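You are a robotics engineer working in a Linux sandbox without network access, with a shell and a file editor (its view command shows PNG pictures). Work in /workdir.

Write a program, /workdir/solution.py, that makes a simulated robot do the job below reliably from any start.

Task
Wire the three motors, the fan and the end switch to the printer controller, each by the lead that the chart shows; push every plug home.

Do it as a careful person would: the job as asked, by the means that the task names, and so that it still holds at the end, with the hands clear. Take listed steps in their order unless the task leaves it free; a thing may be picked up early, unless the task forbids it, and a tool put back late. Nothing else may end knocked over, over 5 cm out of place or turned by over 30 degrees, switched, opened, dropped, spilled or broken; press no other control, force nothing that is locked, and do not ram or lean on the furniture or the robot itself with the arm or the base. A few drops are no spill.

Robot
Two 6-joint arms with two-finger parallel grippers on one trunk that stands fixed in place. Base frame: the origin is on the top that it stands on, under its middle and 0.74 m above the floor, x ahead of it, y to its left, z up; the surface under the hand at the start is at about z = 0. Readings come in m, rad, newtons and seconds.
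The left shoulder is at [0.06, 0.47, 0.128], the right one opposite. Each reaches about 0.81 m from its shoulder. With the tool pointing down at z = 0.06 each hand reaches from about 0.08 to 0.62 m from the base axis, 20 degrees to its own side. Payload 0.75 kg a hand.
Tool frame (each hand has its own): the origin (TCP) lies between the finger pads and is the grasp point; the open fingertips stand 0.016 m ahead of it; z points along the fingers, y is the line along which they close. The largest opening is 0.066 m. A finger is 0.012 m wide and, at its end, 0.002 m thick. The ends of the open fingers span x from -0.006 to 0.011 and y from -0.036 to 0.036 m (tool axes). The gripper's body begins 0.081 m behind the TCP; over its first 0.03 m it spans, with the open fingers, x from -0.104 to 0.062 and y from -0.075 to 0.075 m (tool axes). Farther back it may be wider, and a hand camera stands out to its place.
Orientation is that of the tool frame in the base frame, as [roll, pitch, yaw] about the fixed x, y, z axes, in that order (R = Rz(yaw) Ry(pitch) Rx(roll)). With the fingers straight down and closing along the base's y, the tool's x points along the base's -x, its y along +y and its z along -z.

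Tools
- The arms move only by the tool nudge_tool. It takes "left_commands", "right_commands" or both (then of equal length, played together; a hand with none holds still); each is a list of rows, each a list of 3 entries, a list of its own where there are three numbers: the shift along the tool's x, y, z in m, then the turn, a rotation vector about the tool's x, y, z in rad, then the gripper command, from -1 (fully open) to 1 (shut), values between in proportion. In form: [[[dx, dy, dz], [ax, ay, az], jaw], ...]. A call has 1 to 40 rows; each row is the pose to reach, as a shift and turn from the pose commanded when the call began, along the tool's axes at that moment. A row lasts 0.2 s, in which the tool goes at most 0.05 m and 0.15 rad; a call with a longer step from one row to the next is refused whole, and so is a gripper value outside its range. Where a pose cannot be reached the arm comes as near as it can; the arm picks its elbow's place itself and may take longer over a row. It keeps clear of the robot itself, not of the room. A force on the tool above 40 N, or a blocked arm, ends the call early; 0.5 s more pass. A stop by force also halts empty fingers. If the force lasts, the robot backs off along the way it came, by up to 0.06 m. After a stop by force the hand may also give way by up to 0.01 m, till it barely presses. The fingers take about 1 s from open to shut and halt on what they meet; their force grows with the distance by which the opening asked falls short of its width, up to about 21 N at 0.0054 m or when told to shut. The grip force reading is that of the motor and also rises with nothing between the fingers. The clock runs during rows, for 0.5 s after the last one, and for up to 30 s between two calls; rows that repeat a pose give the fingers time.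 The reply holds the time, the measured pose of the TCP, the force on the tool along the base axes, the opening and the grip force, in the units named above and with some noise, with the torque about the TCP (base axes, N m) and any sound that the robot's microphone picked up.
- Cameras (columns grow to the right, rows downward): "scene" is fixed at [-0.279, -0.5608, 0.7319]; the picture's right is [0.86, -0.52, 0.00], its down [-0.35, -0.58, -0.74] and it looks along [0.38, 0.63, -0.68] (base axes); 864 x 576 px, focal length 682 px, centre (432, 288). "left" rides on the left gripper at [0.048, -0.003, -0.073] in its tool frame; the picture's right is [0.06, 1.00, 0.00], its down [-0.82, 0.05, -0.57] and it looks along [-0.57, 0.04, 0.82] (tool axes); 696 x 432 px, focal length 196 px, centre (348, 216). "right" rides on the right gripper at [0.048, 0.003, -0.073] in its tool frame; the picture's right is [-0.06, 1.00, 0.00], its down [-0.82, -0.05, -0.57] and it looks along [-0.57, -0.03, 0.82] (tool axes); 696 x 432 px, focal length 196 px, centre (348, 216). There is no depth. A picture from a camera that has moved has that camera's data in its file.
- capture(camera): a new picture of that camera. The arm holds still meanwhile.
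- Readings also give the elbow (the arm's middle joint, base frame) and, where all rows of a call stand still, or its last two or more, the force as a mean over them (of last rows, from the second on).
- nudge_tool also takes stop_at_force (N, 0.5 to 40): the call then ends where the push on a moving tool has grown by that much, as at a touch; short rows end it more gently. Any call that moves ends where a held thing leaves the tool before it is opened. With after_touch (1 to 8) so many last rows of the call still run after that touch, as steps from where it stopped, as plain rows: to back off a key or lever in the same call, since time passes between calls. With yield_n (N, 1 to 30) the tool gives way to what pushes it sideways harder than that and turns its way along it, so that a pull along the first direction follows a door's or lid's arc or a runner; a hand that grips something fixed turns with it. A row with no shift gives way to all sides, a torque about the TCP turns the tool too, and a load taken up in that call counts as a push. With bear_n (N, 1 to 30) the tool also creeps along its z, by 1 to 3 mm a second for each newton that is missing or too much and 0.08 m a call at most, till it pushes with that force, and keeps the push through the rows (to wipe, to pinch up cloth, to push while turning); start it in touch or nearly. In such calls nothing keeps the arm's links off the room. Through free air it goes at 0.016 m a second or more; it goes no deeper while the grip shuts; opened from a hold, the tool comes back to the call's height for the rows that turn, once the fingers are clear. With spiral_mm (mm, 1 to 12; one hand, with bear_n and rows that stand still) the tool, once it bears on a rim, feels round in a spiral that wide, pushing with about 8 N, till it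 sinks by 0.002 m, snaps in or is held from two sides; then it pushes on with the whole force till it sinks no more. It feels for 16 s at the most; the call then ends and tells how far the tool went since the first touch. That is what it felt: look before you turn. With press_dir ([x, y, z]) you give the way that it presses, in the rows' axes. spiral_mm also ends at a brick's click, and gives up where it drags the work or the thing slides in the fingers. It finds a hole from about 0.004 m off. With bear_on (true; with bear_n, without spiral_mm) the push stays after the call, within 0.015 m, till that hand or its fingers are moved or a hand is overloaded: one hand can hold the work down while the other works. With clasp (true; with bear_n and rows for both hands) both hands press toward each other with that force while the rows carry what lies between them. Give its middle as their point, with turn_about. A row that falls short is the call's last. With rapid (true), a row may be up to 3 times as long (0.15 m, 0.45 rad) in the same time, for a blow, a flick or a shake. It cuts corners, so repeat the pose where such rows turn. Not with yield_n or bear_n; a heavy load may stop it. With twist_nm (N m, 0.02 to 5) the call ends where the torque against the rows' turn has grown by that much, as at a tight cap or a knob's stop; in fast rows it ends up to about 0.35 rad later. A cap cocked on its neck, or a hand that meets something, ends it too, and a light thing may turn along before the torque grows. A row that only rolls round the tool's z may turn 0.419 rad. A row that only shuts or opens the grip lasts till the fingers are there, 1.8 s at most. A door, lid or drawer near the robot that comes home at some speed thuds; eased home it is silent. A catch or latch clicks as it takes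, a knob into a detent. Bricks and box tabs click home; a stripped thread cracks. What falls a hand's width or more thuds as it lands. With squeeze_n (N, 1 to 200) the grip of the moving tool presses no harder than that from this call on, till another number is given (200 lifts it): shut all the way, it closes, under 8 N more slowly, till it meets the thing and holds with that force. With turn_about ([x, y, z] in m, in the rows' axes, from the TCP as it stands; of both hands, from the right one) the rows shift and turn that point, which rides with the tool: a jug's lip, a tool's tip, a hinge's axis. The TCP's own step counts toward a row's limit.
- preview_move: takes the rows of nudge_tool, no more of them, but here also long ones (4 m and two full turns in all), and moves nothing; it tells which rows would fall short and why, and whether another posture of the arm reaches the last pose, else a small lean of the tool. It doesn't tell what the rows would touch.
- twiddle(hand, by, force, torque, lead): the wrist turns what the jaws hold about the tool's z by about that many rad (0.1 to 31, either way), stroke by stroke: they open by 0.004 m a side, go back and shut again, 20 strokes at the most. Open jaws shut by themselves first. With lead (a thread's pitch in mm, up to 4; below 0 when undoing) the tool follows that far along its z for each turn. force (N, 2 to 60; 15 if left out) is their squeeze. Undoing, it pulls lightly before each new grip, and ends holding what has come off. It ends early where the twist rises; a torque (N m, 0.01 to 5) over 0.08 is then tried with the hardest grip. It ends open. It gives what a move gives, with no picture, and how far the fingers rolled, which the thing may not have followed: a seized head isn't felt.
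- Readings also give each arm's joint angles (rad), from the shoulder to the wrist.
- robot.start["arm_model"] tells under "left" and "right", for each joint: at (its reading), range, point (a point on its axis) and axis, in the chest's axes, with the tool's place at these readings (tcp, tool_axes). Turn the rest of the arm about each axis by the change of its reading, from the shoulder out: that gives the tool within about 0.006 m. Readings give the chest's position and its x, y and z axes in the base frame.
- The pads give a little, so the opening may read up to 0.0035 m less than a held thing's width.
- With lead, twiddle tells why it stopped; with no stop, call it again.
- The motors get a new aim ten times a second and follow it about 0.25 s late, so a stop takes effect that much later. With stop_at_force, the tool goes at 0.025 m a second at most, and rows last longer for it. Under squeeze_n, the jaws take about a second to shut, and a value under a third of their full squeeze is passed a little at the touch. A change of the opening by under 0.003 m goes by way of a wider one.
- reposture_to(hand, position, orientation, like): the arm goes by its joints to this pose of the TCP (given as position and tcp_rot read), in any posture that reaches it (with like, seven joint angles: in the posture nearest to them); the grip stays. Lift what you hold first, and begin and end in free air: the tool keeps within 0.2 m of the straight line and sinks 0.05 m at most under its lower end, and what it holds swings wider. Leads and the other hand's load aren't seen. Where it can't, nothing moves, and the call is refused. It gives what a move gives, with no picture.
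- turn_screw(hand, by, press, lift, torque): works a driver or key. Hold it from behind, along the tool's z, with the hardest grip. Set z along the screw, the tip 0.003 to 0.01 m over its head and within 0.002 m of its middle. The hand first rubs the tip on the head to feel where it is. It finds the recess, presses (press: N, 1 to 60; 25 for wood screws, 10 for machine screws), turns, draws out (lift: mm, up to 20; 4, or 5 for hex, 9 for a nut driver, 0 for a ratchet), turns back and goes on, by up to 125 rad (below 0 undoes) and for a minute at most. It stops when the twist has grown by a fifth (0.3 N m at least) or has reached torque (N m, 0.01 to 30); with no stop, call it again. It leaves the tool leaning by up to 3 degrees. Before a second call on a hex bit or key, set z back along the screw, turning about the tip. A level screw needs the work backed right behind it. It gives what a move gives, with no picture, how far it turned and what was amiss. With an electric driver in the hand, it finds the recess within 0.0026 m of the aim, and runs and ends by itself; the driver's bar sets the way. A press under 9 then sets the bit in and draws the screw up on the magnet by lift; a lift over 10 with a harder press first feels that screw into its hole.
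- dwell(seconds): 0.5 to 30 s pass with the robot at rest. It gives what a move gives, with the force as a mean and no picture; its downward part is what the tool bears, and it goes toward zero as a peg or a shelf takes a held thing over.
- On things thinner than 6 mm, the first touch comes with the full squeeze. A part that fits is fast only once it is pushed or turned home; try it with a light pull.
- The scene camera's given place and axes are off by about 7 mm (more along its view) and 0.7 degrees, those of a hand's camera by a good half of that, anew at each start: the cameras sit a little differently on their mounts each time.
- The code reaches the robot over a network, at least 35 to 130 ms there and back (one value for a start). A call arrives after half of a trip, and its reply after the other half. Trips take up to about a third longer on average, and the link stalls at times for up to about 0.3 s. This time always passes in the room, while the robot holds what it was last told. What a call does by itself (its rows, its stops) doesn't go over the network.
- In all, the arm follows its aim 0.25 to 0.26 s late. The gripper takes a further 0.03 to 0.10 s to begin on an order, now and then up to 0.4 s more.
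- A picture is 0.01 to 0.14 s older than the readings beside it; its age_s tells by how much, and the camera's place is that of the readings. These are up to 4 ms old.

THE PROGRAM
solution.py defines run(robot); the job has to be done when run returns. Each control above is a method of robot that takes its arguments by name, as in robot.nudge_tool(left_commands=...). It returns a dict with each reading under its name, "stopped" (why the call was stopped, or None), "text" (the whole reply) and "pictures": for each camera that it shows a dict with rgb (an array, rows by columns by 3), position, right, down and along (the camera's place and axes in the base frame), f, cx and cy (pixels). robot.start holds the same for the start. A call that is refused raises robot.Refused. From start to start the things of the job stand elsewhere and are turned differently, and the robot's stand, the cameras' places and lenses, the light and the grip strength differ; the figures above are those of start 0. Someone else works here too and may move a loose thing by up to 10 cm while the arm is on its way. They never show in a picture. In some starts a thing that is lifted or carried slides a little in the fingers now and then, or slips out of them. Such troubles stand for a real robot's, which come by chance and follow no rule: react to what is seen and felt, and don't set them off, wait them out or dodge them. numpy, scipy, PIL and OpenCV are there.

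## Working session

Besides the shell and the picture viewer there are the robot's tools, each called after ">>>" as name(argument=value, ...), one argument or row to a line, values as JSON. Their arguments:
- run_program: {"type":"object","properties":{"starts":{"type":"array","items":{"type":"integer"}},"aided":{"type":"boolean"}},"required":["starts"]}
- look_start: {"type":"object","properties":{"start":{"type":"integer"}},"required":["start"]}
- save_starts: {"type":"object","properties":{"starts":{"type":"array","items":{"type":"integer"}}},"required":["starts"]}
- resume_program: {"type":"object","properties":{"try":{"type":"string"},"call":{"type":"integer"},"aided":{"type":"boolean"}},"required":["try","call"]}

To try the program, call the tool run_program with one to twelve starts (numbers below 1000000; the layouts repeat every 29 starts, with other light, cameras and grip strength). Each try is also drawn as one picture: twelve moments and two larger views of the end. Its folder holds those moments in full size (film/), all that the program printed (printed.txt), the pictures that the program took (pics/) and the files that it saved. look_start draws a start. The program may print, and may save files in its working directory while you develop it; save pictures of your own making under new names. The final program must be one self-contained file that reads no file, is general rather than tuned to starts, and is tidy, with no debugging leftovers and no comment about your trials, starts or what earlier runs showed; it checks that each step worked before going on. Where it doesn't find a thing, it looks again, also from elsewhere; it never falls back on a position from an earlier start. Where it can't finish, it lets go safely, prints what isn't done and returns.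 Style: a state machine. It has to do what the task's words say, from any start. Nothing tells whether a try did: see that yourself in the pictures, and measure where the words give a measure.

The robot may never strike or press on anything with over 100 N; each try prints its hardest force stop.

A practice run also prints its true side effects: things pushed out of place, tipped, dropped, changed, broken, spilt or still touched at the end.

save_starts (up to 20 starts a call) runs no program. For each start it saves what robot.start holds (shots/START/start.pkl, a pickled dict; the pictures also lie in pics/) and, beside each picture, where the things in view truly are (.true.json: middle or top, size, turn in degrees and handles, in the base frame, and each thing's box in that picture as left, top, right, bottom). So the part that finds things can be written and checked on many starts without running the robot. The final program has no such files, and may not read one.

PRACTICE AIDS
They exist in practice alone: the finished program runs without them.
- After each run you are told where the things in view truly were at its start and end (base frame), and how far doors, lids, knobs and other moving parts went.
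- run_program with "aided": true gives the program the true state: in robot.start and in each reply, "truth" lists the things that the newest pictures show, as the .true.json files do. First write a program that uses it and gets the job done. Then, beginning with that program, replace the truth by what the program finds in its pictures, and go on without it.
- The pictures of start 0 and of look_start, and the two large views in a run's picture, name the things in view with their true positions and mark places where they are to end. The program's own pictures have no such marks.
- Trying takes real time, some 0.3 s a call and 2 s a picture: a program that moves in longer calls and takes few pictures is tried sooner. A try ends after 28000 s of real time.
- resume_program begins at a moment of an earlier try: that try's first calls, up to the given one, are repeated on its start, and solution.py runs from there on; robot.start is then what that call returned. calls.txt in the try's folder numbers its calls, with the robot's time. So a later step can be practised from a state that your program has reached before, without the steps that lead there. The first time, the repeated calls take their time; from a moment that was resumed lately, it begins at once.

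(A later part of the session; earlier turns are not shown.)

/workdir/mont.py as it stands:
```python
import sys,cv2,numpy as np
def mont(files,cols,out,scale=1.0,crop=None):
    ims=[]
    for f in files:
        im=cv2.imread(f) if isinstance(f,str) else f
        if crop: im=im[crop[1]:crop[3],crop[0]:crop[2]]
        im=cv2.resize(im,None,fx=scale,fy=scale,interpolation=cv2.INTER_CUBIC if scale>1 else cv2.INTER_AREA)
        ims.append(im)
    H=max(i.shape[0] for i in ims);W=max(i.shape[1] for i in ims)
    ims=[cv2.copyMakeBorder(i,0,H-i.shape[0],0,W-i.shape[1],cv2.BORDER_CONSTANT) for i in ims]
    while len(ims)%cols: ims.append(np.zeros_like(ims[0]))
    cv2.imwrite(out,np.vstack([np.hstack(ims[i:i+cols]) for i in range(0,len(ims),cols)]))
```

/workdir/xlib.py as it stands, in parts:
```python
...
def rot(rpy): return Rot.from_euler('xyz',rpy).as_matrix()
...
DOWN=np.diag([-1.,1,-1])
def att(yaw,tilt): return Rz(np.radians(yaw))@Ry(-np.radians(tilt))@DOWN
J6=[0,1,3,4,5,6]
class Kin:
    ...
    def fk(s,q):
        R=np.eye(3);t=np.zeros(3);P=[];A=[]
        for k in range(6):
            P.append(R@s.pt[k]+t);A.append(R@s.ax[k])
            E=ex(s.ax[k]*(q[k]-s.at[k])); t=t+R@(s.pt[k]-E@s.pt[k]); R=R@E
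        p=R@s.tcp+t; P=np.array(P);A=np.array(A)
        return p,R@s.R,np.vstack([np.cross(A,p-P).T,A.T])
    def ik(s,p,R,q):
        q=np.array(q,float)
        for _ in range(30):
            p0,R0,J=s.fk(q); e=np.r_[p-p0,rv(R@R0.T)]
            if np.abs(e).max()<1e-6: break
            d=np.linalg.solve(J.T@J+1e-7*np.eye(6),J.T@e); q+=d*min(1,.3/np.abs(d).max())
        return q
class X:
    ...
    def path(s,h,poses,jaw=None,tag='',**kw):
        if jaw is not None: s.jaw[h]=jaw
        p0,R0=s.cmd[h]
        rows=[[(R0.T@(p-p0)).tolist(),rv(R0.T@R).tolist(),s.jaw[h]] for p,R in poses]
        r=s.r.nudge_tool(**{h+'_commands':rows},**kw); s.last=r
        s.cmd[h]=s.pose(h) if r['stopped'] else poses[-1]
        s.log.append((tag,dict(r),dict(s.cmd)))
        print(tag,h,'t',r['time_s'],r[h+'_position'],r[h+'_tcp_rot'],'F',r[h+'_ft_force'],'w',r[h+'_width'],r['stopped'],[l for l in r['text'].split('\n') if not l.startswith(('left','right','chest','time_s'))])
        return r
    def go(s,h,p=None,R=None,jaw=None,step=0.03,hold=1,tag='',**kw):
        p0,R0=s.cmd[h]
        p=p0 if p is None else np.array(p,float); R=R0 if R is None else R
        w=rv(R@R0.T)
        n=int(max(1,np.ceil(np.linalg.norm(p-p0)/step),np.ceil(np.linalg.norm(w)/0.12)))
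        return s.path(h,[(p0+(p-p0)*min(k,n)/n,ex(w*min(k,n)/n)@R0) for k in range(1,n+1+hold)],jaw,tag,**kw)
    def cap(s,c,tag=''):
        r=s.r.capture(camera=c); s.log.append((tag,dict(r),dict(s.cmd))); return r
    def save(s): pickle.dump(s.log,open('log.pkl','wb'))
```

```bash
cd /workdir; ls -ld --time-style=full-iso runs/*/log.pkl;  python3 - <<'E'
from xlib import *
import glob
np.set_printoptions(linewidth=200,suppress=True,precision=1)
for d in sorted(glob.glob('runs/*'))[-3:-2]:
    L=pickle.load(open(d+'/log.pkl','rb')); k=Kin(L[0][1],'right'); qp=None
    for t,r,cmd in L:
        if 'right_position' not in r: continue
        qr=np.array(r['right_joint angles'])[J6]
        q=k.ik(np.array(r['right_position']),rot(r['right_tcp_rot']),qr); qc=k.ik(*cmd['right'],q)
        J=k.fk(q)[2]; tau=J.T@np.r_[r['right_ft_force'],r['right_ft_torque']]
        print(t.ljust(5),'lag',(qc-q)*1e3,'dq',(q-(qp if qp is not None else q))*1e3,'tau',np.round(tau*10,1),'chk',np.abs(q-qr).max().round(4)); qp=q
E
```

```text
-rw-r--r-- 1 agent agent 13030112 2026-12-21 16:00:02.497696853 +0000 runs/002_start0/log.pkl
-rw-r--r-- 1 agent agent 18261376 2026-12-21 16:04:27.761696853 +0000 runs/003_start0/log.pkl
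-rw-r--r-- 1 agent agent 20606721 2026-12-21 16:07:38.657696853 +0000 runs/004_start1/log.pkl
-rw-r--r-- 1 agent agent 20606741 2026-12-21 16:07:37.577696853 +0000 runs/004_start2/log.pkl
-rw-r--r-- 1 agent agent 20607126 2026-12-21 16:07:37.897696853 +0000 runs/004_start6/log.pkl
start lag [0. 0. 0. 0. 0. 0.] dq [0. 0. 0. 0. 0. 0.] tau [-0.2  0.9  0.3 -0.4 -0.3 -0.2] chk 0.0009
      lag [ 0.2  0.8 -5.5  0.   4.8  0.2] dq [-0.2 -0.8  5.5 -0.  -4.8 -0.2] tau [  3.7 -12.9 -22.6   1.8 -16.9   0.1] chk 0.0015
      lag [ 1.  -0.7  0.8 -4.5  7.5  2.7] dq [ -283.3 -1011.   1337.      2.4  -349.7  -282.2] tau [ -0.6  -0.2 -19.4  -0.8 -13.3  -0. ] chk 0.0012
      lag [ 0.7  0.  -0.7 -3.8  7.6  2.4] dq [ 0.3 -0.7  1.5 -0.7 -0.1  0.3] tau [  0.7  -1.1 -17.8   0.  -11.1   0.2] chk 0.0007
      lag [ 0.6  1.  -1.8 -3.8  7.7  2.3] dq [ 0.  -0.9  1.1  0.  -0.1  0. ] tau [ -0.6   2.2 -15.6  -0.8 -11.9   0.3] chk 0.0009
      lag [ 2.7  1.7 -2.7 -5.2  6.5  3.5] dq [-2.1 -0.8  0.9  1.5  1.2 -1.1] tau [  0.3  -0.9 -10.8  -0.2  -6.7   0.3] chk 0.0008
      lag [ 2.7  2.2 -3.4 -5.2  6.7  3.4] dq [ 0.  -0.5  0.7 -0.  -0.2  0. ] tau [  2.8  -0.7 -11.8   1.8  -7.7  -0.1] chk 0.0014
      lag [-0.9 12.7  0.8  2.7 -5.1 -6.8] dq [ 615.9  254.9  239.7 -905.3 -427.8 1074. ] tau [ 0.7 -5.9 -7.2 -2.   2.1  0.3] chk 0.0022
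      lag [ -0.9  11.7 -14.9  11.2  -5.4 -14.8] dq [  20.   323.3 -228.4 -103.9 -210.1  -58.6] tau [-9.7  0.3 18.8  3.3 12.9 -0.3] chk 0.0013
      lag [ -5.5  15.5 -15.    1.6  10.7  -0.9] dq [-425.4 -118.  -412.7 1076.7  619.2 -813.3] tau [ 3.3  3.1 22.  -0.4 11.9 -0.1] chk 0.0015
      lag [  0.1   6.9  -4.5 -10.7   8.8   4. ] dq [-207.9 -465.   402.5  -62.1   16.5 -202.7] tau [ -1.   -1.6 -21.8   0.2 -15.1   0.3] chk 0.0014
      lag [ -0.6  15.  -18.8   1.6   2.   -4.3] dq [ 600.8  756.8 -294.4 -506.7 -466.6  843.5] tau [-5.8 -1.1 17.4  2.6 13.2  0.3] chk 0.0014
j0    lag [-1.5 10.4 -9.8  4.1  0.4 -2.5] dq [40.9  4.6 -9.  -2.5  1.6 -1.8] tau [-7.3  1.3 22.7  2.2 13.3  0.3] chk 0.0026
j0    lag [ 2.7 10.2 -6.7  5.4 -4.6 -4.5] dq [ 0.8  0.2 -3.1 -1.3  5.1  1.9] tau [-7.3  2.5 21.   2.  11.6  0.1] chk 0.0013
j0    lag [ 2.8 10.1 -7.4  5.6 -3.8 -4.8] dq [ 4.9  0.   0.7 -0.2 -0.9  0.3] tau [-2.1 -3.   6.9 -0.6  7.5 -0.3] chk 0.0024
j0    lag [-3.2  9.6 -5.8  5.5 -3.  -0.7] dq [-4.   0.5 -1.6  0.1 -0.8 -4.1] tau [-3.   2.4 13.2  0.8  9.9 -0.1] chk 0.0023
j0    lag [-1.3  9.2 -5.3  3.3 -2.   0.3] dq [-11.9   0.4  -0.6   2.2  -1.   -1. ] tau [2.9 1.4 5.4 1.9 4.4 0. ] chk 0.0007
j0    lag [-4.6  8.8 -5.3  5.7 -1.9 -1.2] dq [-6.7  0.4  0.  -2.4 -0.1  1.6] tau [-4.9 -1.9 10.8  1.4  8.1  0.3] chk 0.0004
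j0    lag [-0.9  8.1 -5.   6.   1.1  0. ] dq [-13.7   0.7  -0.3  -0.3  -3.1  -1.3] tau [ 1.4 -5.9  2.4 -0.   5.3 -0.2] chk 0.0012
j0    lag [-3.7  8.4 -4.6  7.1  1.7 -1.9] dq [-7.2 -0.3 -0.4 -1.1 -0.6  1.9] tau [ 0.1  2.2 15.8  4.2  9.2  0.2] chk 0.0012
j0    lag [-2.   7.4 -3.5  4.8  1.7 -3. ] dq [-11.7   1.   -1.2   2.3  -0.    1.1] tau [-0.2  1.7 13.   2.2  7.7 -0.2] chk 0.0011
j0    lag [-5.4  7.6 -3.7  7.2  2.9 -5.4] dq [-6.6 -0.2  0.2 -2.4 -1.2  2.4] tau [ 0.5 -5.3 -0.7  0.8  2.8  0.3] chk 0.0009
j0    lag [ 2.1  6.8 -3.2  6.6 -3.7 -2.9] dq [12.5  0.7 -0.5  0.6  6.6 -2.5] tau [-3.8 -4.7  5.4 -1.   6.7 -0.2] chk 0.0017
j1    lag [  1.1 -16.1  -3.8   6.3  -2.9  -9.4] dq [  1.1 -17.1   0.6   0.3  -0.8   6.4] tau [ 3.9 10.7 -7.6  1.2 -9.5  0.7] chk 0.0009
j1    lag [  0.9 -19.3  -3.2   5.8  -3.3  -4.7] dq [ 0.2 -1.8 -0.6  0.5  0.4 -4.7] tau [ 1.4 16.3  5.3  2.1 -3.6  0.1] chk 0.0014
j1    lag [  1.1 -11.9  -4.6   6.5  -1.3  -4.6] dq [ -0.2 -12.4   1.4  -0.7  -2.   -0.1] tau [  7.9   7.6 -13.7  -0.1 -11.7   0. ] chk 0.0015
j1    lag [ 0.8 -1.4 -5.8  7.1  3.6 -4.6] dq [ 0.4 -0.5  1.2 -0.6 -4.9  0. ] tau [  4.5   0.9 -10.6  -0.8  -7.4   0.1] chk 0.0024
j1    lag [ 0.9  6.9 -2.9  4.4  1.3 -3.7] dq [-0.1  1.7 -2.9  2.7  2.3 -0.9] tau [ 2.6 -2.1 -7.9 -1.4 -2.8 -0.1] chk 0.0016
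j1    lag [ 0.5 13.1 -3.3  5.2  1.8 -6.1] dq [ 0.4  3.8  0.3 -0.8 -0.4  2.5] tau [ 0.2 -6.6  2.2  0.4  4.9  0. ] chk 0.0011
j1    lag [ 0.3 11.5 -3.1  3.5  0.7 -5. ] dq [ 0.2 11.7 -0.2  1.7  1.1 -1.2] tau [-2.2 -3.9 11.1  1.2  8.7 -0.1] chk 0.0012
j1    lag [-0.3 12.3 -4.2  5.2  1.2 -7.1] dq [ 0.6  9.1  1.1 -1.8 -0.5  2.1] tau [-4.  -1.8  8.   0.5  6.9  0.2] chk 0.002
j1    lag [ 0.1 12.9 -4.1  2.2  1.  -4.7] dq [-0.4  9.4 -0.2  3.   0.2 -2.4] tau [-3.6 -2.6  9.1 -0.3  6.8 -0.2] chk 0.0009
j1    lag [ 1.1 16.2 -2.5  0.9  1.7 -3.5] dq [-1.   6.7 -1.6  1.3 -0.8 -1.2] tau [-2.6 -4.6  2.2 -0.1  4.6  0.4] chk 0.0016
j1    lag [ 0.5 -3.6 -4.   7.9  1.1 -8. ] dq [ 0.6 -0.2  1.5 -7.   0.6  4.5] tau [ 2.5  3.6 -8.3  0.3 -9.2  0.3] chk 0.0013
j2    lag [ 0.9 -4.1 -9.3  5.4 -0.9 -4.6] dq [ -0.4   0.5 -34.6   2.5   2.   -3.4] tau [-1.3 15.6 13.1  2.1  0.4 -0.3] chk 0.0011
j2    lag [ 0.6 -4.3 -4.1  3.3 -6.1 -2.3] dq [  0.3   0.2 -10.2   2.1   5.2  -2.2] tau [-4.1 14.1 17.5  2.2  4.6 -0.1] chk 0.0013
j2    lag [ 0.6 -3.7 -7.8  5.2 -6.4 -3.2] dq [-0.  -0.6 -1.4 -1.9  0.3  0.9] tau [-1.8 10.  10.   2.4  4.4  0.1] chk 0.0013
j2    lag [ 0.6 -3.   1.8  5.5 -3.9 -6. ] dq [-0.  -0.7  0.4 -0.3 -2.5  2.7] tau [ 1.4  2.5 -2.4  0.4 -2.9 -0. ] chk 0.0005
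j2    lag [ 0.6 -2.8  0.4  3.3  3.2 -1.6] dq [-0.  -0.2 11.4  2.3 -7.1 -4.3] tau [ 1.3  3.7 -7.5 -1.3 -8.   0.1] chk 0.0005
j2    lag [ 1.  -2.7  0.6  2.4  0.6 -5.9] dq [-0.4 -0.1  9.8  0.8  2.6  4.3] tau [  8.1  -0.  -20.9  -0.5 -14.4   0.5] chk 0.0012
j2    lag [ 1.  -3.3  7.6  2.8  0.4  4.1] dq [  0.    0.6   3.   -0.4   0.3 -10. ] tau [  1.4  -4.9 -19.7  -4.3 -12.1  -0.1] chk 0.0024
j2    lag [ 0.4 -2.4  1.8  4.3  0.2  1.3] dq [ 0.6 -1.  15.8 -1.5  0.1  2.8] tau [  2.2  -0.8 -19.   -3.1 -12.9  -0.1] chk 0.0016
j2    lag [ 0.1 -1.4 -1.7  6.8  3.1 -3.6] dq [ 0.2 -0.9 13.6 -2.5 -2.9  4.9] tau [  7.4  -4.6 -21.3  -2.2 -13.3  -0. ] chk 0.0015
j2    lag [ 1.  -1.  -5.1  7.1  5.1 -8.4] dq [-0.9 -0.4 13.4 -0.2 -2.   4.7] tau [  5.9  -0.5 -18.6  -1.  -11.2   0.3] chk 0.0022
j2    lag [  0.3  -1.5 -13.8   2.6   1.3   4. ] dq [  0.8   0.5 -11.3   4.4   3.8 -12.4] tau [-6.3 12.8 15.   0.5  5.5 -0.2] chk 0.001
j3    lag [  0.4  -1.1 -12.9  10.3   3.2  -2.6] dq [-0.1 -0.4 -0.8 32.3 -1.8  6.6] tau [-0.9 14.6 11.8  1.1  1.7 -0.5] chk 0.0015
j3    lag [  0.6  -1.  -11.5  11.5   2.7  -0.8] dq [-0.3 -0.1 -1.5  3.7  0.5 -1.8] tau [-2.3 10.6 11.9  1.2  2.7 -0.2] chk 0.0023
j3    lag [ -0.4  -1.5 -10.3  10.7   2.6  -2.3] dq [ 1.   0.5 -1.2  5.9  0.2  1.5] tau [-1.7 12.8 13.   1.4  2.9 -0.3] chk 0.0016
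j3    lag [-0.4 -1.8 -9.4  0.6  2.2  0.7] dq [ 0.1  0.3 -0.9  0.1  0.4 -3. ] tau [ 2.9 11.5  6.9  2.  -0.6 -0.1] chk 0.0013
j3    lag [  0.   -0.9 -10.5   0.9   2.4  -4.9] dq [ -0.4  -0.9   1.1 -10.3  -0.2   5.6] tau [-2.3 12.3 13.   3.3  2.4  0.3] chk 0.0007
j3    lag [ 0.3 -0.9 -9.5 -0.   3.  -4.1] dq [-0.3 -0.  -1.  -9.1 -0.5 -0.8] tau [ 4.7  5.3 -4.1  1.9 -4.5  0.2] chk 0.0013
j3    lag [ 0.6 -0.9 -8.1 -0.1  1.8  0.2] dq [ -0.3   0.   -1.4 -10.    1.2  -4.2] tau [-5.1 13.8 14.6  3.1  3.1  0.5] chk 0.0007
j3    lag [ 0.4 -1.5 -6.3 -0.2 -0.8 -1.4] dq [ 0.2  0.6 -1.8 -9.8  2.6  1.5] tau [-1.2  7.6  7.   2.6 -0.1  0.5] chk 0.0027
j3    lag [-0.   0.3 -8.5  0.5  2.2  0.2] dq [  0.4  -1.7   2.2 -10.7  -3.   -1.5] tau [ 4.9  6.2 -4.1  2.3 -4.2  0.6] chk 0.0012
j3    lag [ 0.4 -1.  -6.  -0.8  0.2 -4.1] dq [-0.4  1.3 -2.5 -8.7  1.9  4.2] tau [ 0.6  7.5  5.   2.6 -0.6  0.3] chk 0.002
j3    lag [ 0.2 -1.  -5.8  8.7 -1.5 -3.6] dq [ 0.2 -0.  -0.2 10.5  1.7 -0.5] tau [-1.9 14.3 18.9  3.1  4.6 -0.1] chk 0.0016
j4    lag [ 0.9  0.1 -6.9  6.  10.  -3.5] dq [-0.7 -1.1  1.1  2.7 28.5 -0.1] tau [ 3.1  9.6  1.8  1.5 -5.  -0.3] chk 0.0013
j4    lag [ 0.7  0.8 -6.6  7.   4.5 -4.8] dq [ 0.3 -0.7 -0.3 -1.  10.5  1.3] tau [-1.8  6.1  5.9  1.2 -0.1  0.3] chk 0.0013
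j4    lag [ 0.7  0.5 -6.   3.6  8.3 -1.2] dq [-0.   0.3 -0.7  3.4  1.2 -3.6] tau [  3.7   1.9 -16.7  -2.7 -12.8  -0.4] chk 0.0016
j4    lag [ 0.7  0.9 -6.3  3.5 -2.2 -1.9] dq [-0.1 -0.5  0.4  0.1  0.5  0.8] tau [ 3.1  6.1  0.2  1.3 -3.4 -0.1] chk 0.002
j4    lag [ 0.8 -0.1 -5.5  5.5 -3.2 -1.1] dq [-0.1  1.  -0.8 -2.1 -9.  -0.9] tau [ 1.6  0.9 -4.9  0.6 -2.4  0.4] chk 0.0019
j4    lag [ 1.4  0.7 -5.7  6.1 -5.2 -4.2] dq [-0.5 -0.8  0.2 -0.5 -8.   3.1] tau [-3.5  6.6  3.4 -1.6  1.5 -0.6] chk 0.0017
j4    lag [ 1.3  1.5 -6.3  5.  -2.9 -2.7] dq [  0.1  -0.9   0.6   1.1 -12.2  -1.5] tau [-2.1  7.1  7.9  0.7  4.4  0.1] chk 0.0024
j4    lag [ 1.5  2.2 -6.5  5.   0.4 -3.2] dq [ -0.2  -0.6   0.2  -0.  -13.3   0.5] tau [-0.8  1.  -4.6 -1.7 -1.7  0. ] chk 0.0019
j4    lag [ 0.3  1.8 -5.1  7.2 -8.8 -4. ] dq [ 1.2  0.3 -1.4 -2.2 -0.8  0.8] tau [-6.2  7.8 20.2  1.4 10.5 -0.3] chk 0.0019
j4    lag [ 1.1  1.5 -3.1  1.5 -3.2 -1.8] dq [ -0.8   0.3  -2.    5.7 -15.6  -2.2] tau [-1.9  2.3  0.3 -0.1  1.6  0. ] chk 0.0009
j4    lag [ 1.2  1.2 -1.1 -0.1  3.3 -0.3] dq [-0.1  0.3 -2.   1.6 13.4 -1.6] tau [-1.3  4.3 -1.7  0.5 -4.4  0.6] chk 0.0023
j5    lag [ 1.2  0.9 -2.1  5.3  3.1 -5.9] dq [ 0.   0.3  1.  -5.4  0.3 45.6] tau [  0.9  -3.7 -13.4  -1.8  -8.4   0.1] chk 0.0006
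j5    lag [ 1.4  1.5 -3.   3.2  4.2  1. ] dq [-0.2 -0.5  0.9  2.1 -1.1 -1.9] tau [ 5.   1.  -9.4 -0.5 -7.1 -0. ] chk 0.0014
j5    lag [ 1.2  1.8 -3.6  3.2  4.3  5.7] dq [ 0.2 -0.3  0.5 -0.  -0.1  0.3] tau [  4.5  -0.6 -13.2  -1.8  -8.7  -0.3] chk 0.0014
j5    lag [ 1.3  2.1 -4.   3.3  4.5 -4.3] dq [-0.  -0.3  0.5 -0.  -0.2  0.1] tau [  1.6  -3.7 -11.1  -2.9  -5.1  -0.3] chk 0.0016
j5    lag [  0.7   1.7  -4.1   5.5   4.  -12.4] dq [ 0.6  0.4  0.  -2.2  0.4 -1.9] tau [ 5.8  0.7 -8.4  1.6 -7.9  0.4] chk 0.0023
j5    lag [  1.2   1.7  -3.5   5.1   3.1 -12.5] dq [-0.5  0.1 -0.5  0.4  0.9 -9.9] tau [  7.7  -6.3 -19.4  -0.8  -9.8   0.3] chk 0.0006
j5    lag [ 0.7  2.6 -5.   4.9  2.3 -4.1] dq [  0.5  -1.    1.5   0.2   0.8 -18.5] tau [-0.9  7.8  5.2  0.5 -1.5 -0.1] chk 0.0016
j5    lag [ 0.7  1.8 -3.5  2.3  0.8 -6.2] dq [-0.   0.8 -1.5  2.6  1.5 -7.9] tau [ 2.8 -1.6 -8.2 -1.1 -3.4  0.1] chk 0.001
j5    lag [  0.1   1.4  -3.    4.5   0.1 -14.2] dq [ 0.7  0.5 -0.5 -2.2  0.8 -2. ] tau [-2.4  0.5  1.5  0.7 -0.4  0.5] chk 0.0021
j5    lag [  0.7   1.5  -2.5   3.2  -0.1 -11.7] dq [ -0.6  -0.1  -0.5   1.2   0.2 -12.4] tau [ 1.8 -2.  -7.8 -0.1 -3.8  0.7] chk 0.002
j5    lag [ 0.2  2.6 -5.   4.8  2.4 -2.7] dq [ 0.5 -1.1  2.4 -1.6 -2.6 11. ] tau [ 1.1  2.1 -1.   0.7 -1.2  0.5] chk 0.0016
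wait  lag [ 0.2  2.8 -4.8  4.8  2.2 -2.6] dq [ 0.  -0.2 -0.1  0.1  0.3 -0.2] tau [-0.1  2.5 -4.3 -0.7 -3.4 -0. ] chk 0.0015
wait  lag [ 0.3  3.5 -5.9  5.   3.8 -2.8] dq [-0.1 -0.7  1.1 -0.2 -1.6  0.2] tau [ 3.7  1.3 -3.4  0.7 -2.9 -0.2] chk 0.0019
```

```bash
cd /workdir; python3 - <<'E'
import pickle
from mont import *
L=pickle.load(open('runs/004_start1/log.pkl','rb'))
ims={(t,c):r['pictures'][c]['rgb'][::-1,::-1,::-1] for t,r,_ in L for c in r.get('pictures',{}) if t.startswith('ov')}
mont([ims[t,c] for t in('ov1','ov2','ov3') for c in ('left','right')],2,'v/a.png',1.3)
E
```

```text
(no output)
```

View /workdir/v/a.png

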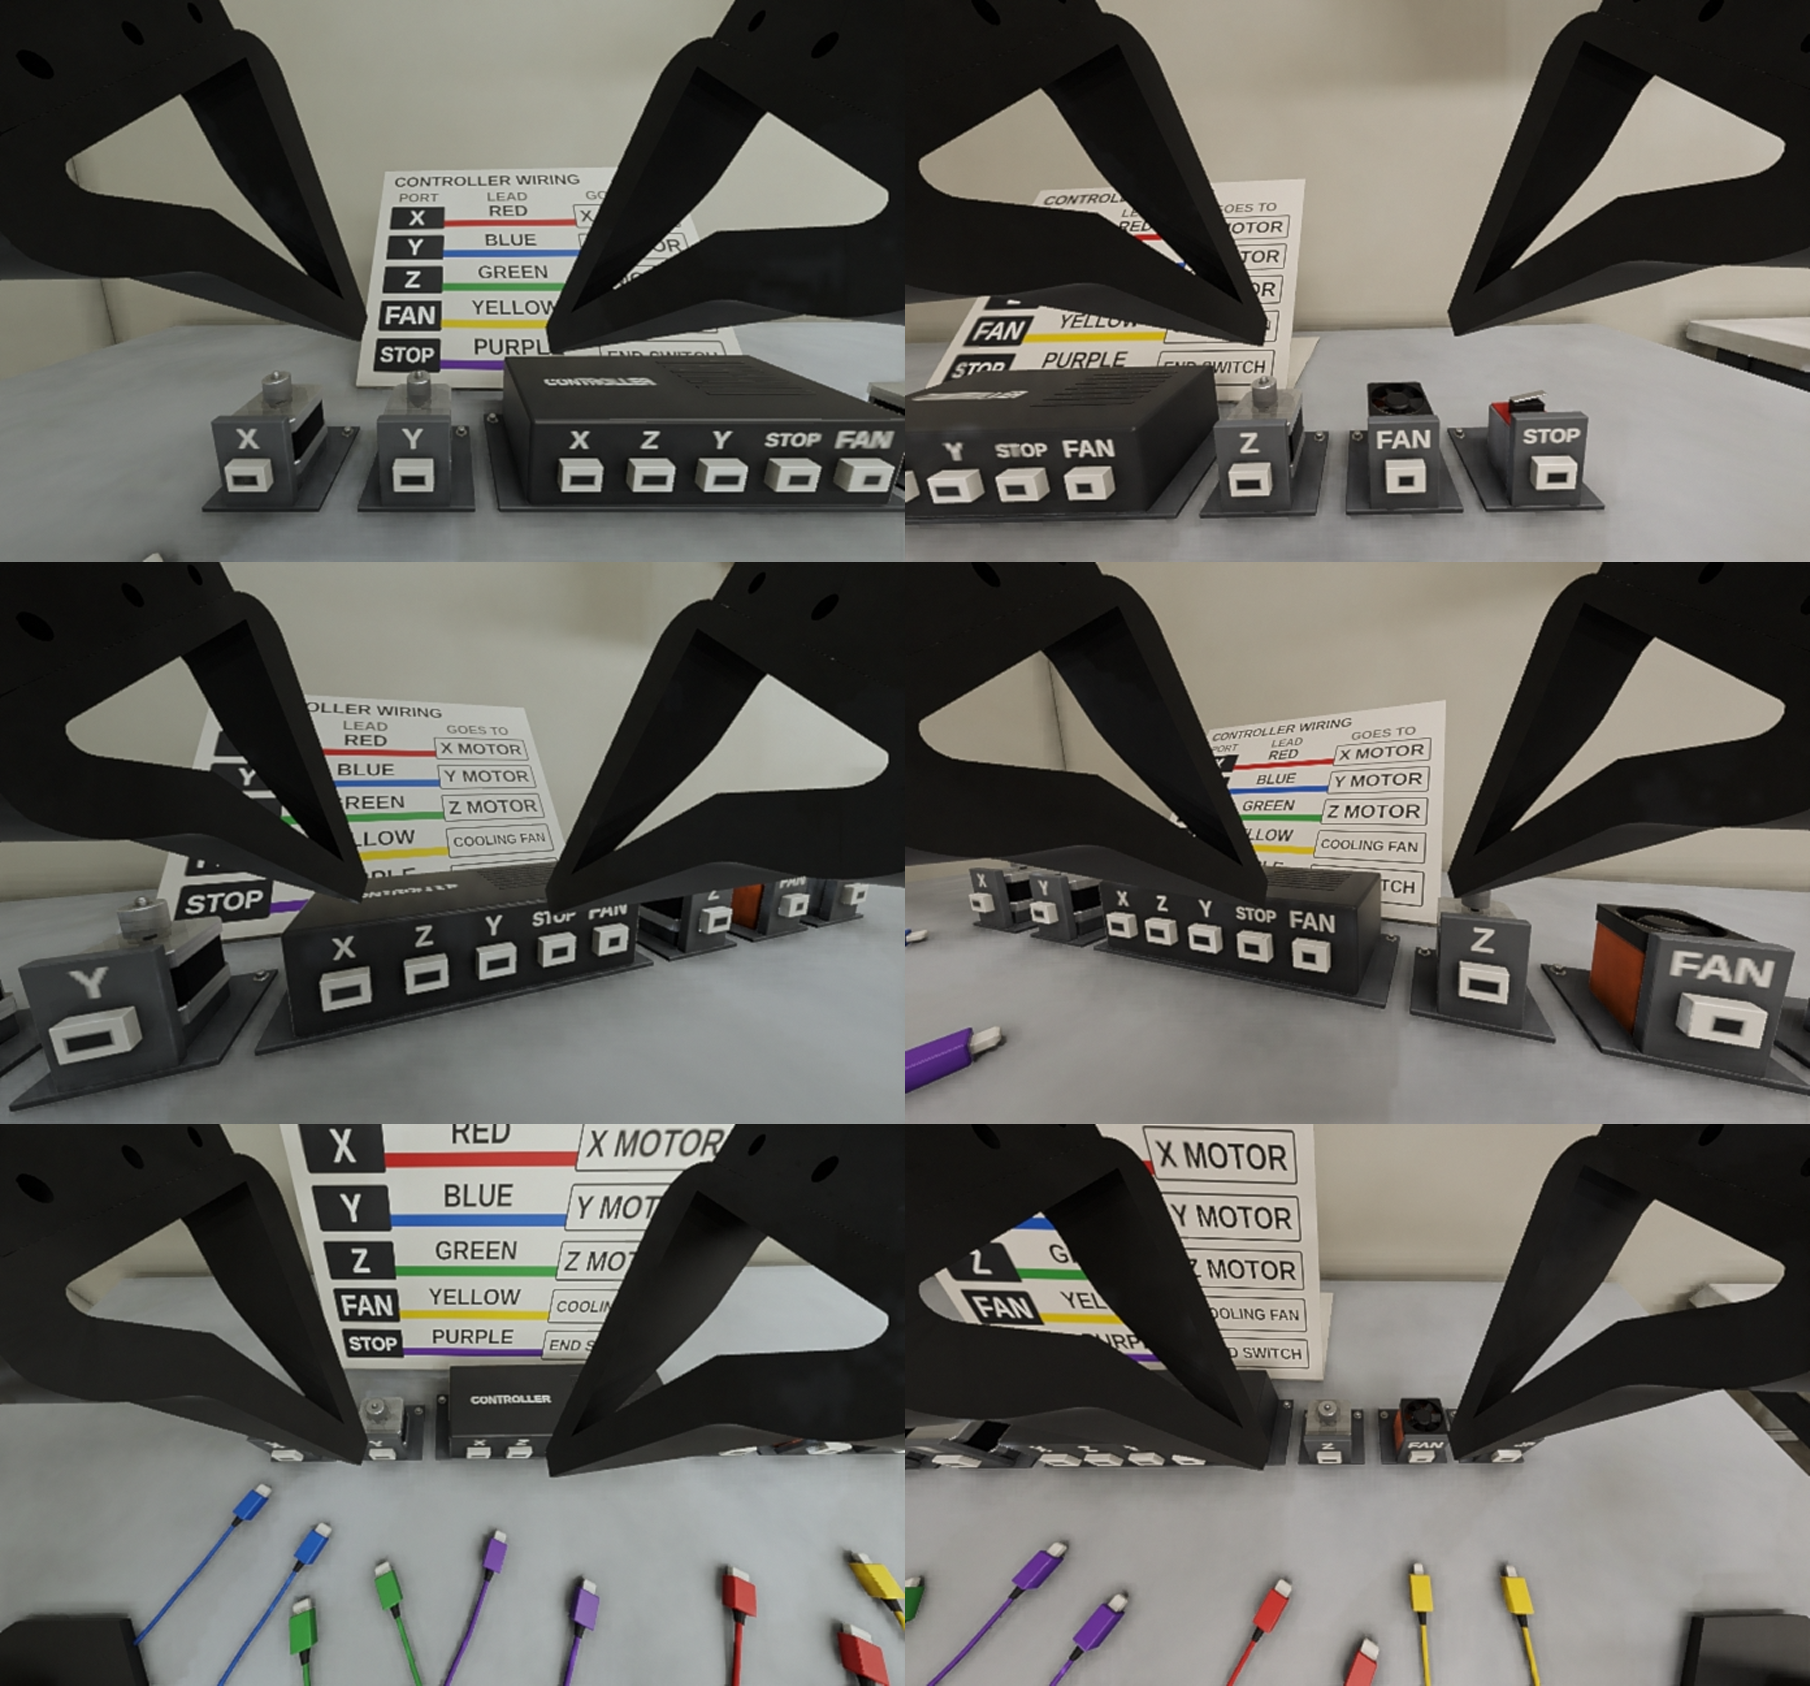

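```bash
cd /workdir; python3 - <<'E'
import pickle,numpy as np
from mont import *
np.set_printoptions(linewidth=220)
L=pickle.load(open('runs/003_start0/log.pkl','rb'))
P=[(t,r['pictures']['right']['rgb']) for t,r in L if 'right' in r.get('pictures',{})]
print([t for t,_ in P])
a=P[9][1]
print(a[170,320:334].T); print(a[154:170,333].T); print(a[206:222,345].T); print(a[247,328:372,1])
ims=[P[i][1][135:300,300:400,::-1][::-1,::-1] for i in (4,9,14)]
ims=[cv2.resize((255*(i/255.)**.7).astype(np.uint8),None,fx=6,fy=6,interpolation=cv2.INTER_NEAREST) for i in ims]
mont(ims,3,'v/a.png')
E
```

```text
['pre0', 'down0', 'shut0', 'sock0', 'sock0', 'pre15', 'down15', 'shut15', 'sock15', 'sock15', 'pre28', 'down28', 'shut28', 'sock28', 'sock28']
[[ 89  89  89  80  80  84 116 101 106 107 107 105 108 104]
 [ 90  90  90  82  81  76  81  31  19  19  20  19  22  23]
 [ 84  84  84  74  74  70  76  27  17  16  17  16  19  21]]
[[ 91  88  89  86  85  87  89  89  89  95 111  98  89 104 104 102]
 [ 91  88  90  87  86  88  90  90  90  94  97  57  22  26  23  22]
 [ 86  83  85  81  81  82  84  84  84  89  92  53  19  24  22  19]]
[[ 57  56  57  56  56  55  55  50  37 132 108 109 112  56  43   6]
 [ 15  14  14  14  14  13  14  12  11 120 105 107 111  56  43   7]
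 [ 12  11  11  10  11  10  10   8   3 107  90  91  98  50  42   7]]
[ 23  22  15  16  17  14   0 169 130 128 135 134 133 133 133 139 112  43  15  20  19  16  17  13  17  11  13  12   9   9  79 144 127 126 127 129 122 125 112 127  52   0   3  43]
```

View /workdir/v/a.png

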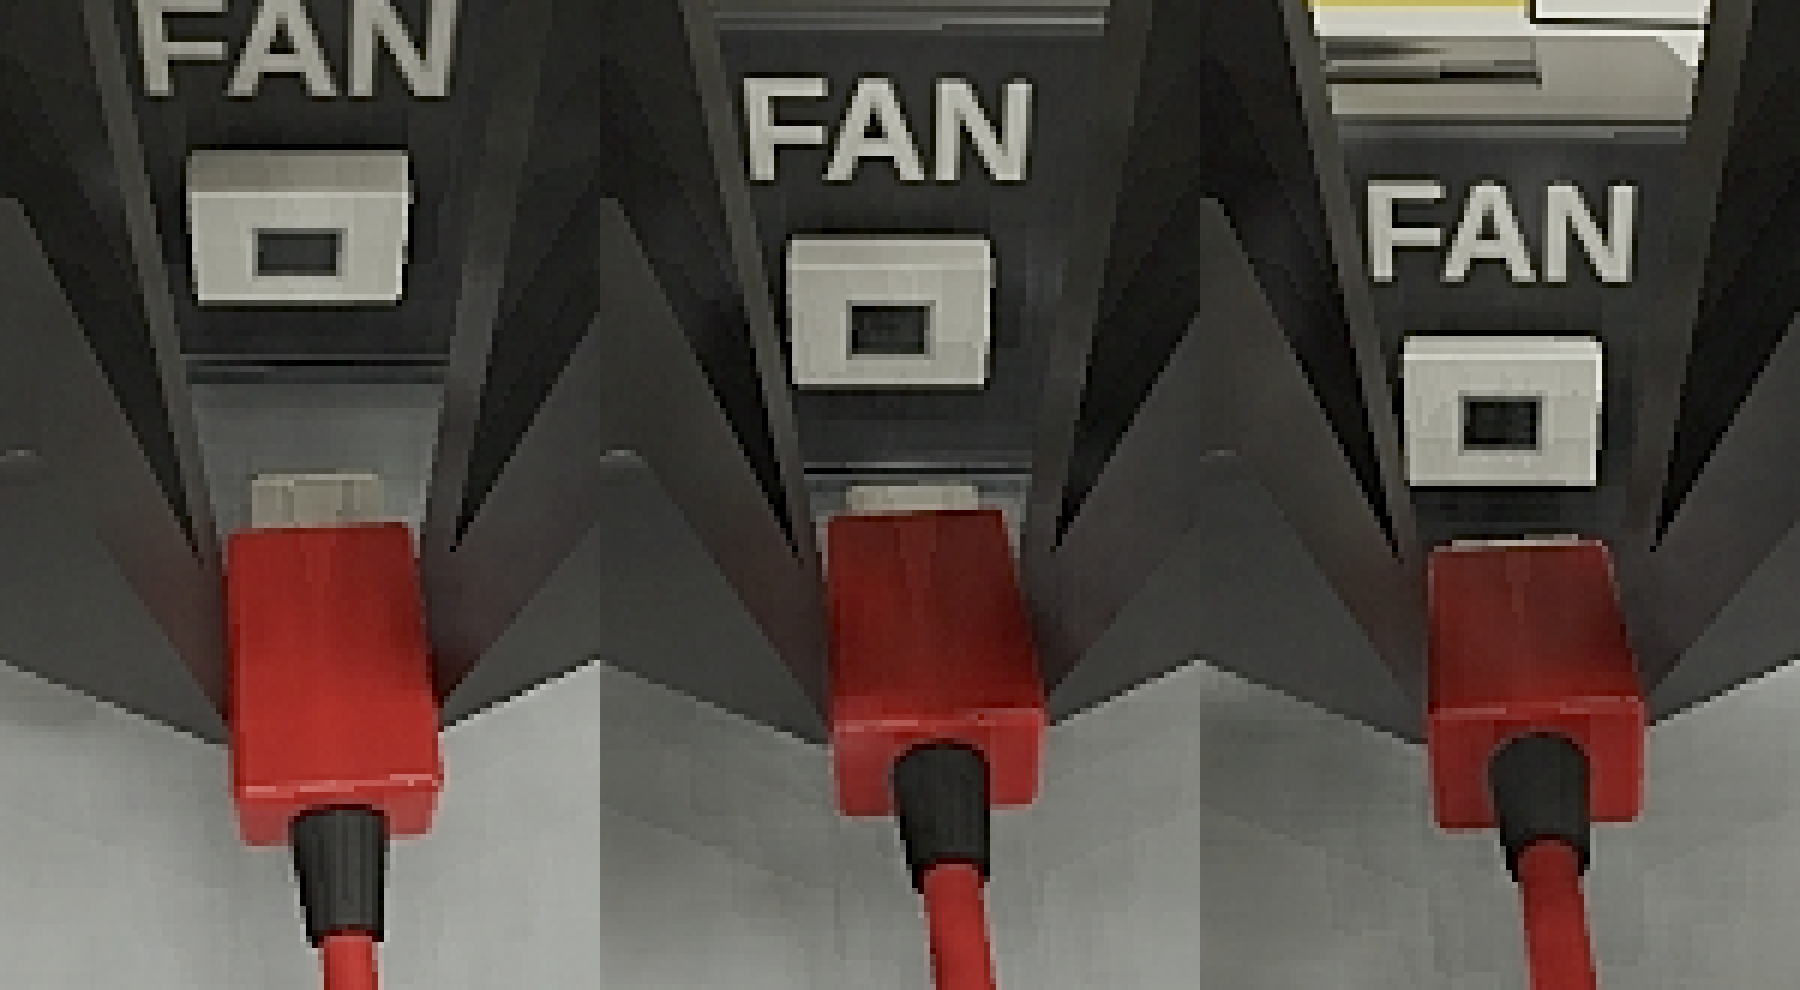

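```bash
cd /workdir; cat > fit0.py <<'E'
import numpy as np,cv2,pickle,itertools
from xlib import *
class Cam:
    def __init__(s,c):
        s.rgb=c['rgb'];s.p=np.array(c['position'],float);s.f=c['f'];s.c=np.array([c['cx'],c['cy']])
        s.R=Rot.from_matrix(np.array([c['right'],c['down'],c['along']]).T).as_matrix()
        s.g=c['rgb'].astype(np.float32).mean(2)
    def proj(s,P):
        d=(np.asarray(P)-s.p)@s.R; return s.c+s.f*d[...,:2]/np.maximum(d[...,2:],1e-3)
    def ray(s,uv):
        uv=(np.asarray(uv,float)-s.c)/s.f
        return np.concatenate([uv,np.ones_like(uv[...,:1])],-1)@s.R.T
    def onz(s,uv,z):
        r=s.ray(uv); return s.p+r*((z-s.p[2])/r[...,2:])
def sample(img,uv):
    sh=uv.shape[:-1]; m=(uv.reshape(sh[0],-1,2)-.5).astype(np.float32)
    return cv2.remap(img,m,None,cv2.INTER_LINEAR,borderMode=cv2.BORDER_CONSTANT,borderValue=np.nan).reshape(sh+img.shape[2:])
def outline(lo,hi,eye):
    """silhouette edges (a,b,inner point) of a box"""
    lo=np.array(lo,float);hi=np.array(hi,float);out=[];mid=(lo+hi)/2
    for k in range(3):
        i,j=(k+1)%3,(k+2)%3
        for a,b in itertools.product((0,1),(0,1)):
            vi=eye[i]>hi[i] if a else eye[i]<lo[i]; vj=eye[j]>hi[j] if b else eye[j]<lo[j]
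            if vi!=vj:
                p=lo.copy();p[i]=(lo,hi)[a][i];p[j]=(lo,hi)[b][j];q=p.copy();q[k]=hi[k];out.append((p,q,mid,1))
    return out
def sock_edges(dim,eye):
    W,H,D,w,h=dim
    E=outline([0,-W/2,-H/2],[D,W/2,H/2],eye)
    c=np.array([[0,-w,-h],[0,w,-h],[0,w,h],[0,-w,h]])/2
    return E+[(c[k],c[(k+1)%4],np.zeros(3),-1) for k in range(4)]
FR=np.array([.2,.4,.6,.8])
def pts(E):
    A=np.array([e[0] for e in E]);B=np.array([e[1] for e in E])
    return A[:,None]+(B-A)[:,None]*FR[:,None]
def measure(cam,img,E,T,reach):
    P=pts(E); uv=cam.proj(T(P)); t=(uv[:,-1]-uv[:,0]); ln=np.linalg.norm(t,axis=1,keepdims=True); t=t/np.maximum(ln,1e-6)
    n=np.stack([t[:,1],-t[:,0]],1); inn=cam.proj(T(np.array([e[2] for e in E])))
    n*=(np.sign(((uv[:,0]-inn)*n).sum(1))*np.array([e[3] for e in E]))[:,None]
    s=np.arange(-reach-2,reach+2.01,.25)
    a=np.array([-1,0,1])[None,:,None]*(t*ln/9)[:,None]
    G=uv[:,:,None,None]+a[:,None,:,None]+n[:,None,None,None]*s[:,None]
    pr=sample(img,G).mean(2); d=np.nan_to_num(pr[...,:-4]-pr[...,4:]); s=s[2:-2]
    k=np.argmax(d*np.exp(-.5*(s/reach)**2)*(np.abs(s)<=reach),-1)
    pk=np.take_along_axis(d,k[...,None],-1)
    w=np.maximum(d-.3*pk,0)*(np.abs(s-s[k][...,None])<=1.5)
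    off=(w*s).sum(-1)/np.maximum(w.sum(-1),1e-6)
    return uv+n[:,None]*off[...,None],n,pk[...,0],ln[:,0]
def holes(cam):
    g=cam.g; out=[]
    G=cv2.resize(g,None,fx=2,fy=2,interpolation=cv2.INTER_CUBIC)
    top=cv2.dilate(cv2.GaussianBlur(G,(0,0),1.5),np.ones((25,25),np.uint8))
    m=(G>.6*top).astype(np.uint8)
    n,l,st,ce=cv2.connectedComponentsWithStats(1-m,connectivity=4)
    for k in range(1,n):
        x,y,w,h,a=st[k]
        if a<30 or a>2400 or w<1.0*h or a<.6*w*h: continue
        out.append(((ce[k]+.5)/2,a/4,w/2,h/2))
    return out
E
python3 - <<'E'
from fit0 import *
np.set_printoptions(linewidth=200,suppress=True,precision=4)
for d in ('004_start1','004_start2','004_start6'):
  L=pickle.load(open(f'runs/{d}/log.pkl','rb'))
  for t,r,_ in L:
    for c in r.get('pictures',{}):
        if t in('ov1','ov2','base'):
            cam=Cam(r['pictures'][c]); P=np.array([cam.onz(h[0],.03) for h in holes(cam)]); P=P[(P[:,0]>.25)&(P[:,0]<.42)]; P=P[np.argsort(-P[:,1])]
            print(d,t,c,' '.join('%.0f,%.0f'%tuple(p[:2]*1e3) for p in P))
E
```

```text
004_start1 ov1 left 264,304 272,217 307,192 281,123 284,82 288,39 276,10 293,-6 280,-25 297,-52
004_start1 ov2 left 387,234 396,223 257,208 266,125 270,88 274,50 278,9 283,-33 300,-98 295,-142 320,-379
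004_start1 ov1 right 392,84 383,74 293,44 289,2 286,-40 351,-128 279,-135 272,-223 266,-303 311,-342
004_start1 ov2 right 318,343 307,230 298,123 294,80 290,37 286,-4 282,-44 274,-136 266,-218
004_start1 base right 285,0 281,-40 260,-296
004_start2 ov1 left 304,278 296,177 289,82 286,43 283,6 280,-31 311,-67
004_start2 ov2 left 323,296 312,184 287,174 412,80 302,79 298,37 295,-4 291,-43 287,-82 291,-134 279,-168 272,-244
004_start2 ov1 right 301,56 298,12 295,-30 343,-73 293,-73 286,-171 280,-260 275,-342
004_start2 ov2 right 314,310 306,197 297,89 294,46 290,4 287,-38 284,-78 315,-115 277,-171 369,-200 254,-222 316,-293
004_start2 base right 332,271 291,2 288,-39 284,-79 271,-257 265,-335
004_start6 ov1 left 403,297 287,264 286,169 286,73 285,32 285,-10 285,-51 340,-121 416,-122 398,-123 340,-132 340,-143 388,-148 407,-160 370,-173 388,-179
004_start6 ov2 left 287,257 287,169 286,74 286,33 285,-8 285,-49 285,-90 371,-148 409,-154 408,-171 284,-189 284,-285 339,-418
004_start6 ov1 right 285,28 285,-5 284,-39 379,-64 284,-73 284,-109 389,-194 284,-196 283,-282 283,-369
004_start6 ov2 right 351,271 286,185 286,115 287,40 287,7 393,-18 401,-21 410,-23 287,-28 288,-63 333,-64 395,-68 406,-96 288,-100 289,-192 386,-227
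004_start6 base right 314,227 272,199 310,188 274,127 278,-18 391,-46 279,-54 392,-64 281,-92 287,-280 289,-375
```

```bash
cd /workdir; sed -i 's/^        print(tag,h/        if 0: print(tag,h/' xlib.py; cat > body.py <<'E'
def run(robot):
    x=X(robot); rng=np.random.default_rng(1)
    x.go('left',[0.22,0.36,0.22],DOWN); x.go('right',[0.22,-0.36,0.22],DOWN)
    for h,sg in (('left',1),('right',-1)):
        for k in range(26):
            t=rng.uniform(0,45); y=rng.uniform(-.04,.33)
            p=[rng.uniform(.2 if y<.15 else .15,.25),sg*y,rng.uniform(.055,.09)+rng.uniform(0,.1)*(k%2)]
            x.go(h,p,att(rng.uniform(-30,30) if y>.1 else -sg*rng.uniform(-5,30),t),step=.04); x.cap(h,'r')
        x.go(h,[0.22,sg*0.36,0.22],DOWN)
    x.save()
E
cat xlib.py body.py > solution.py
```

```text
(no output)
```

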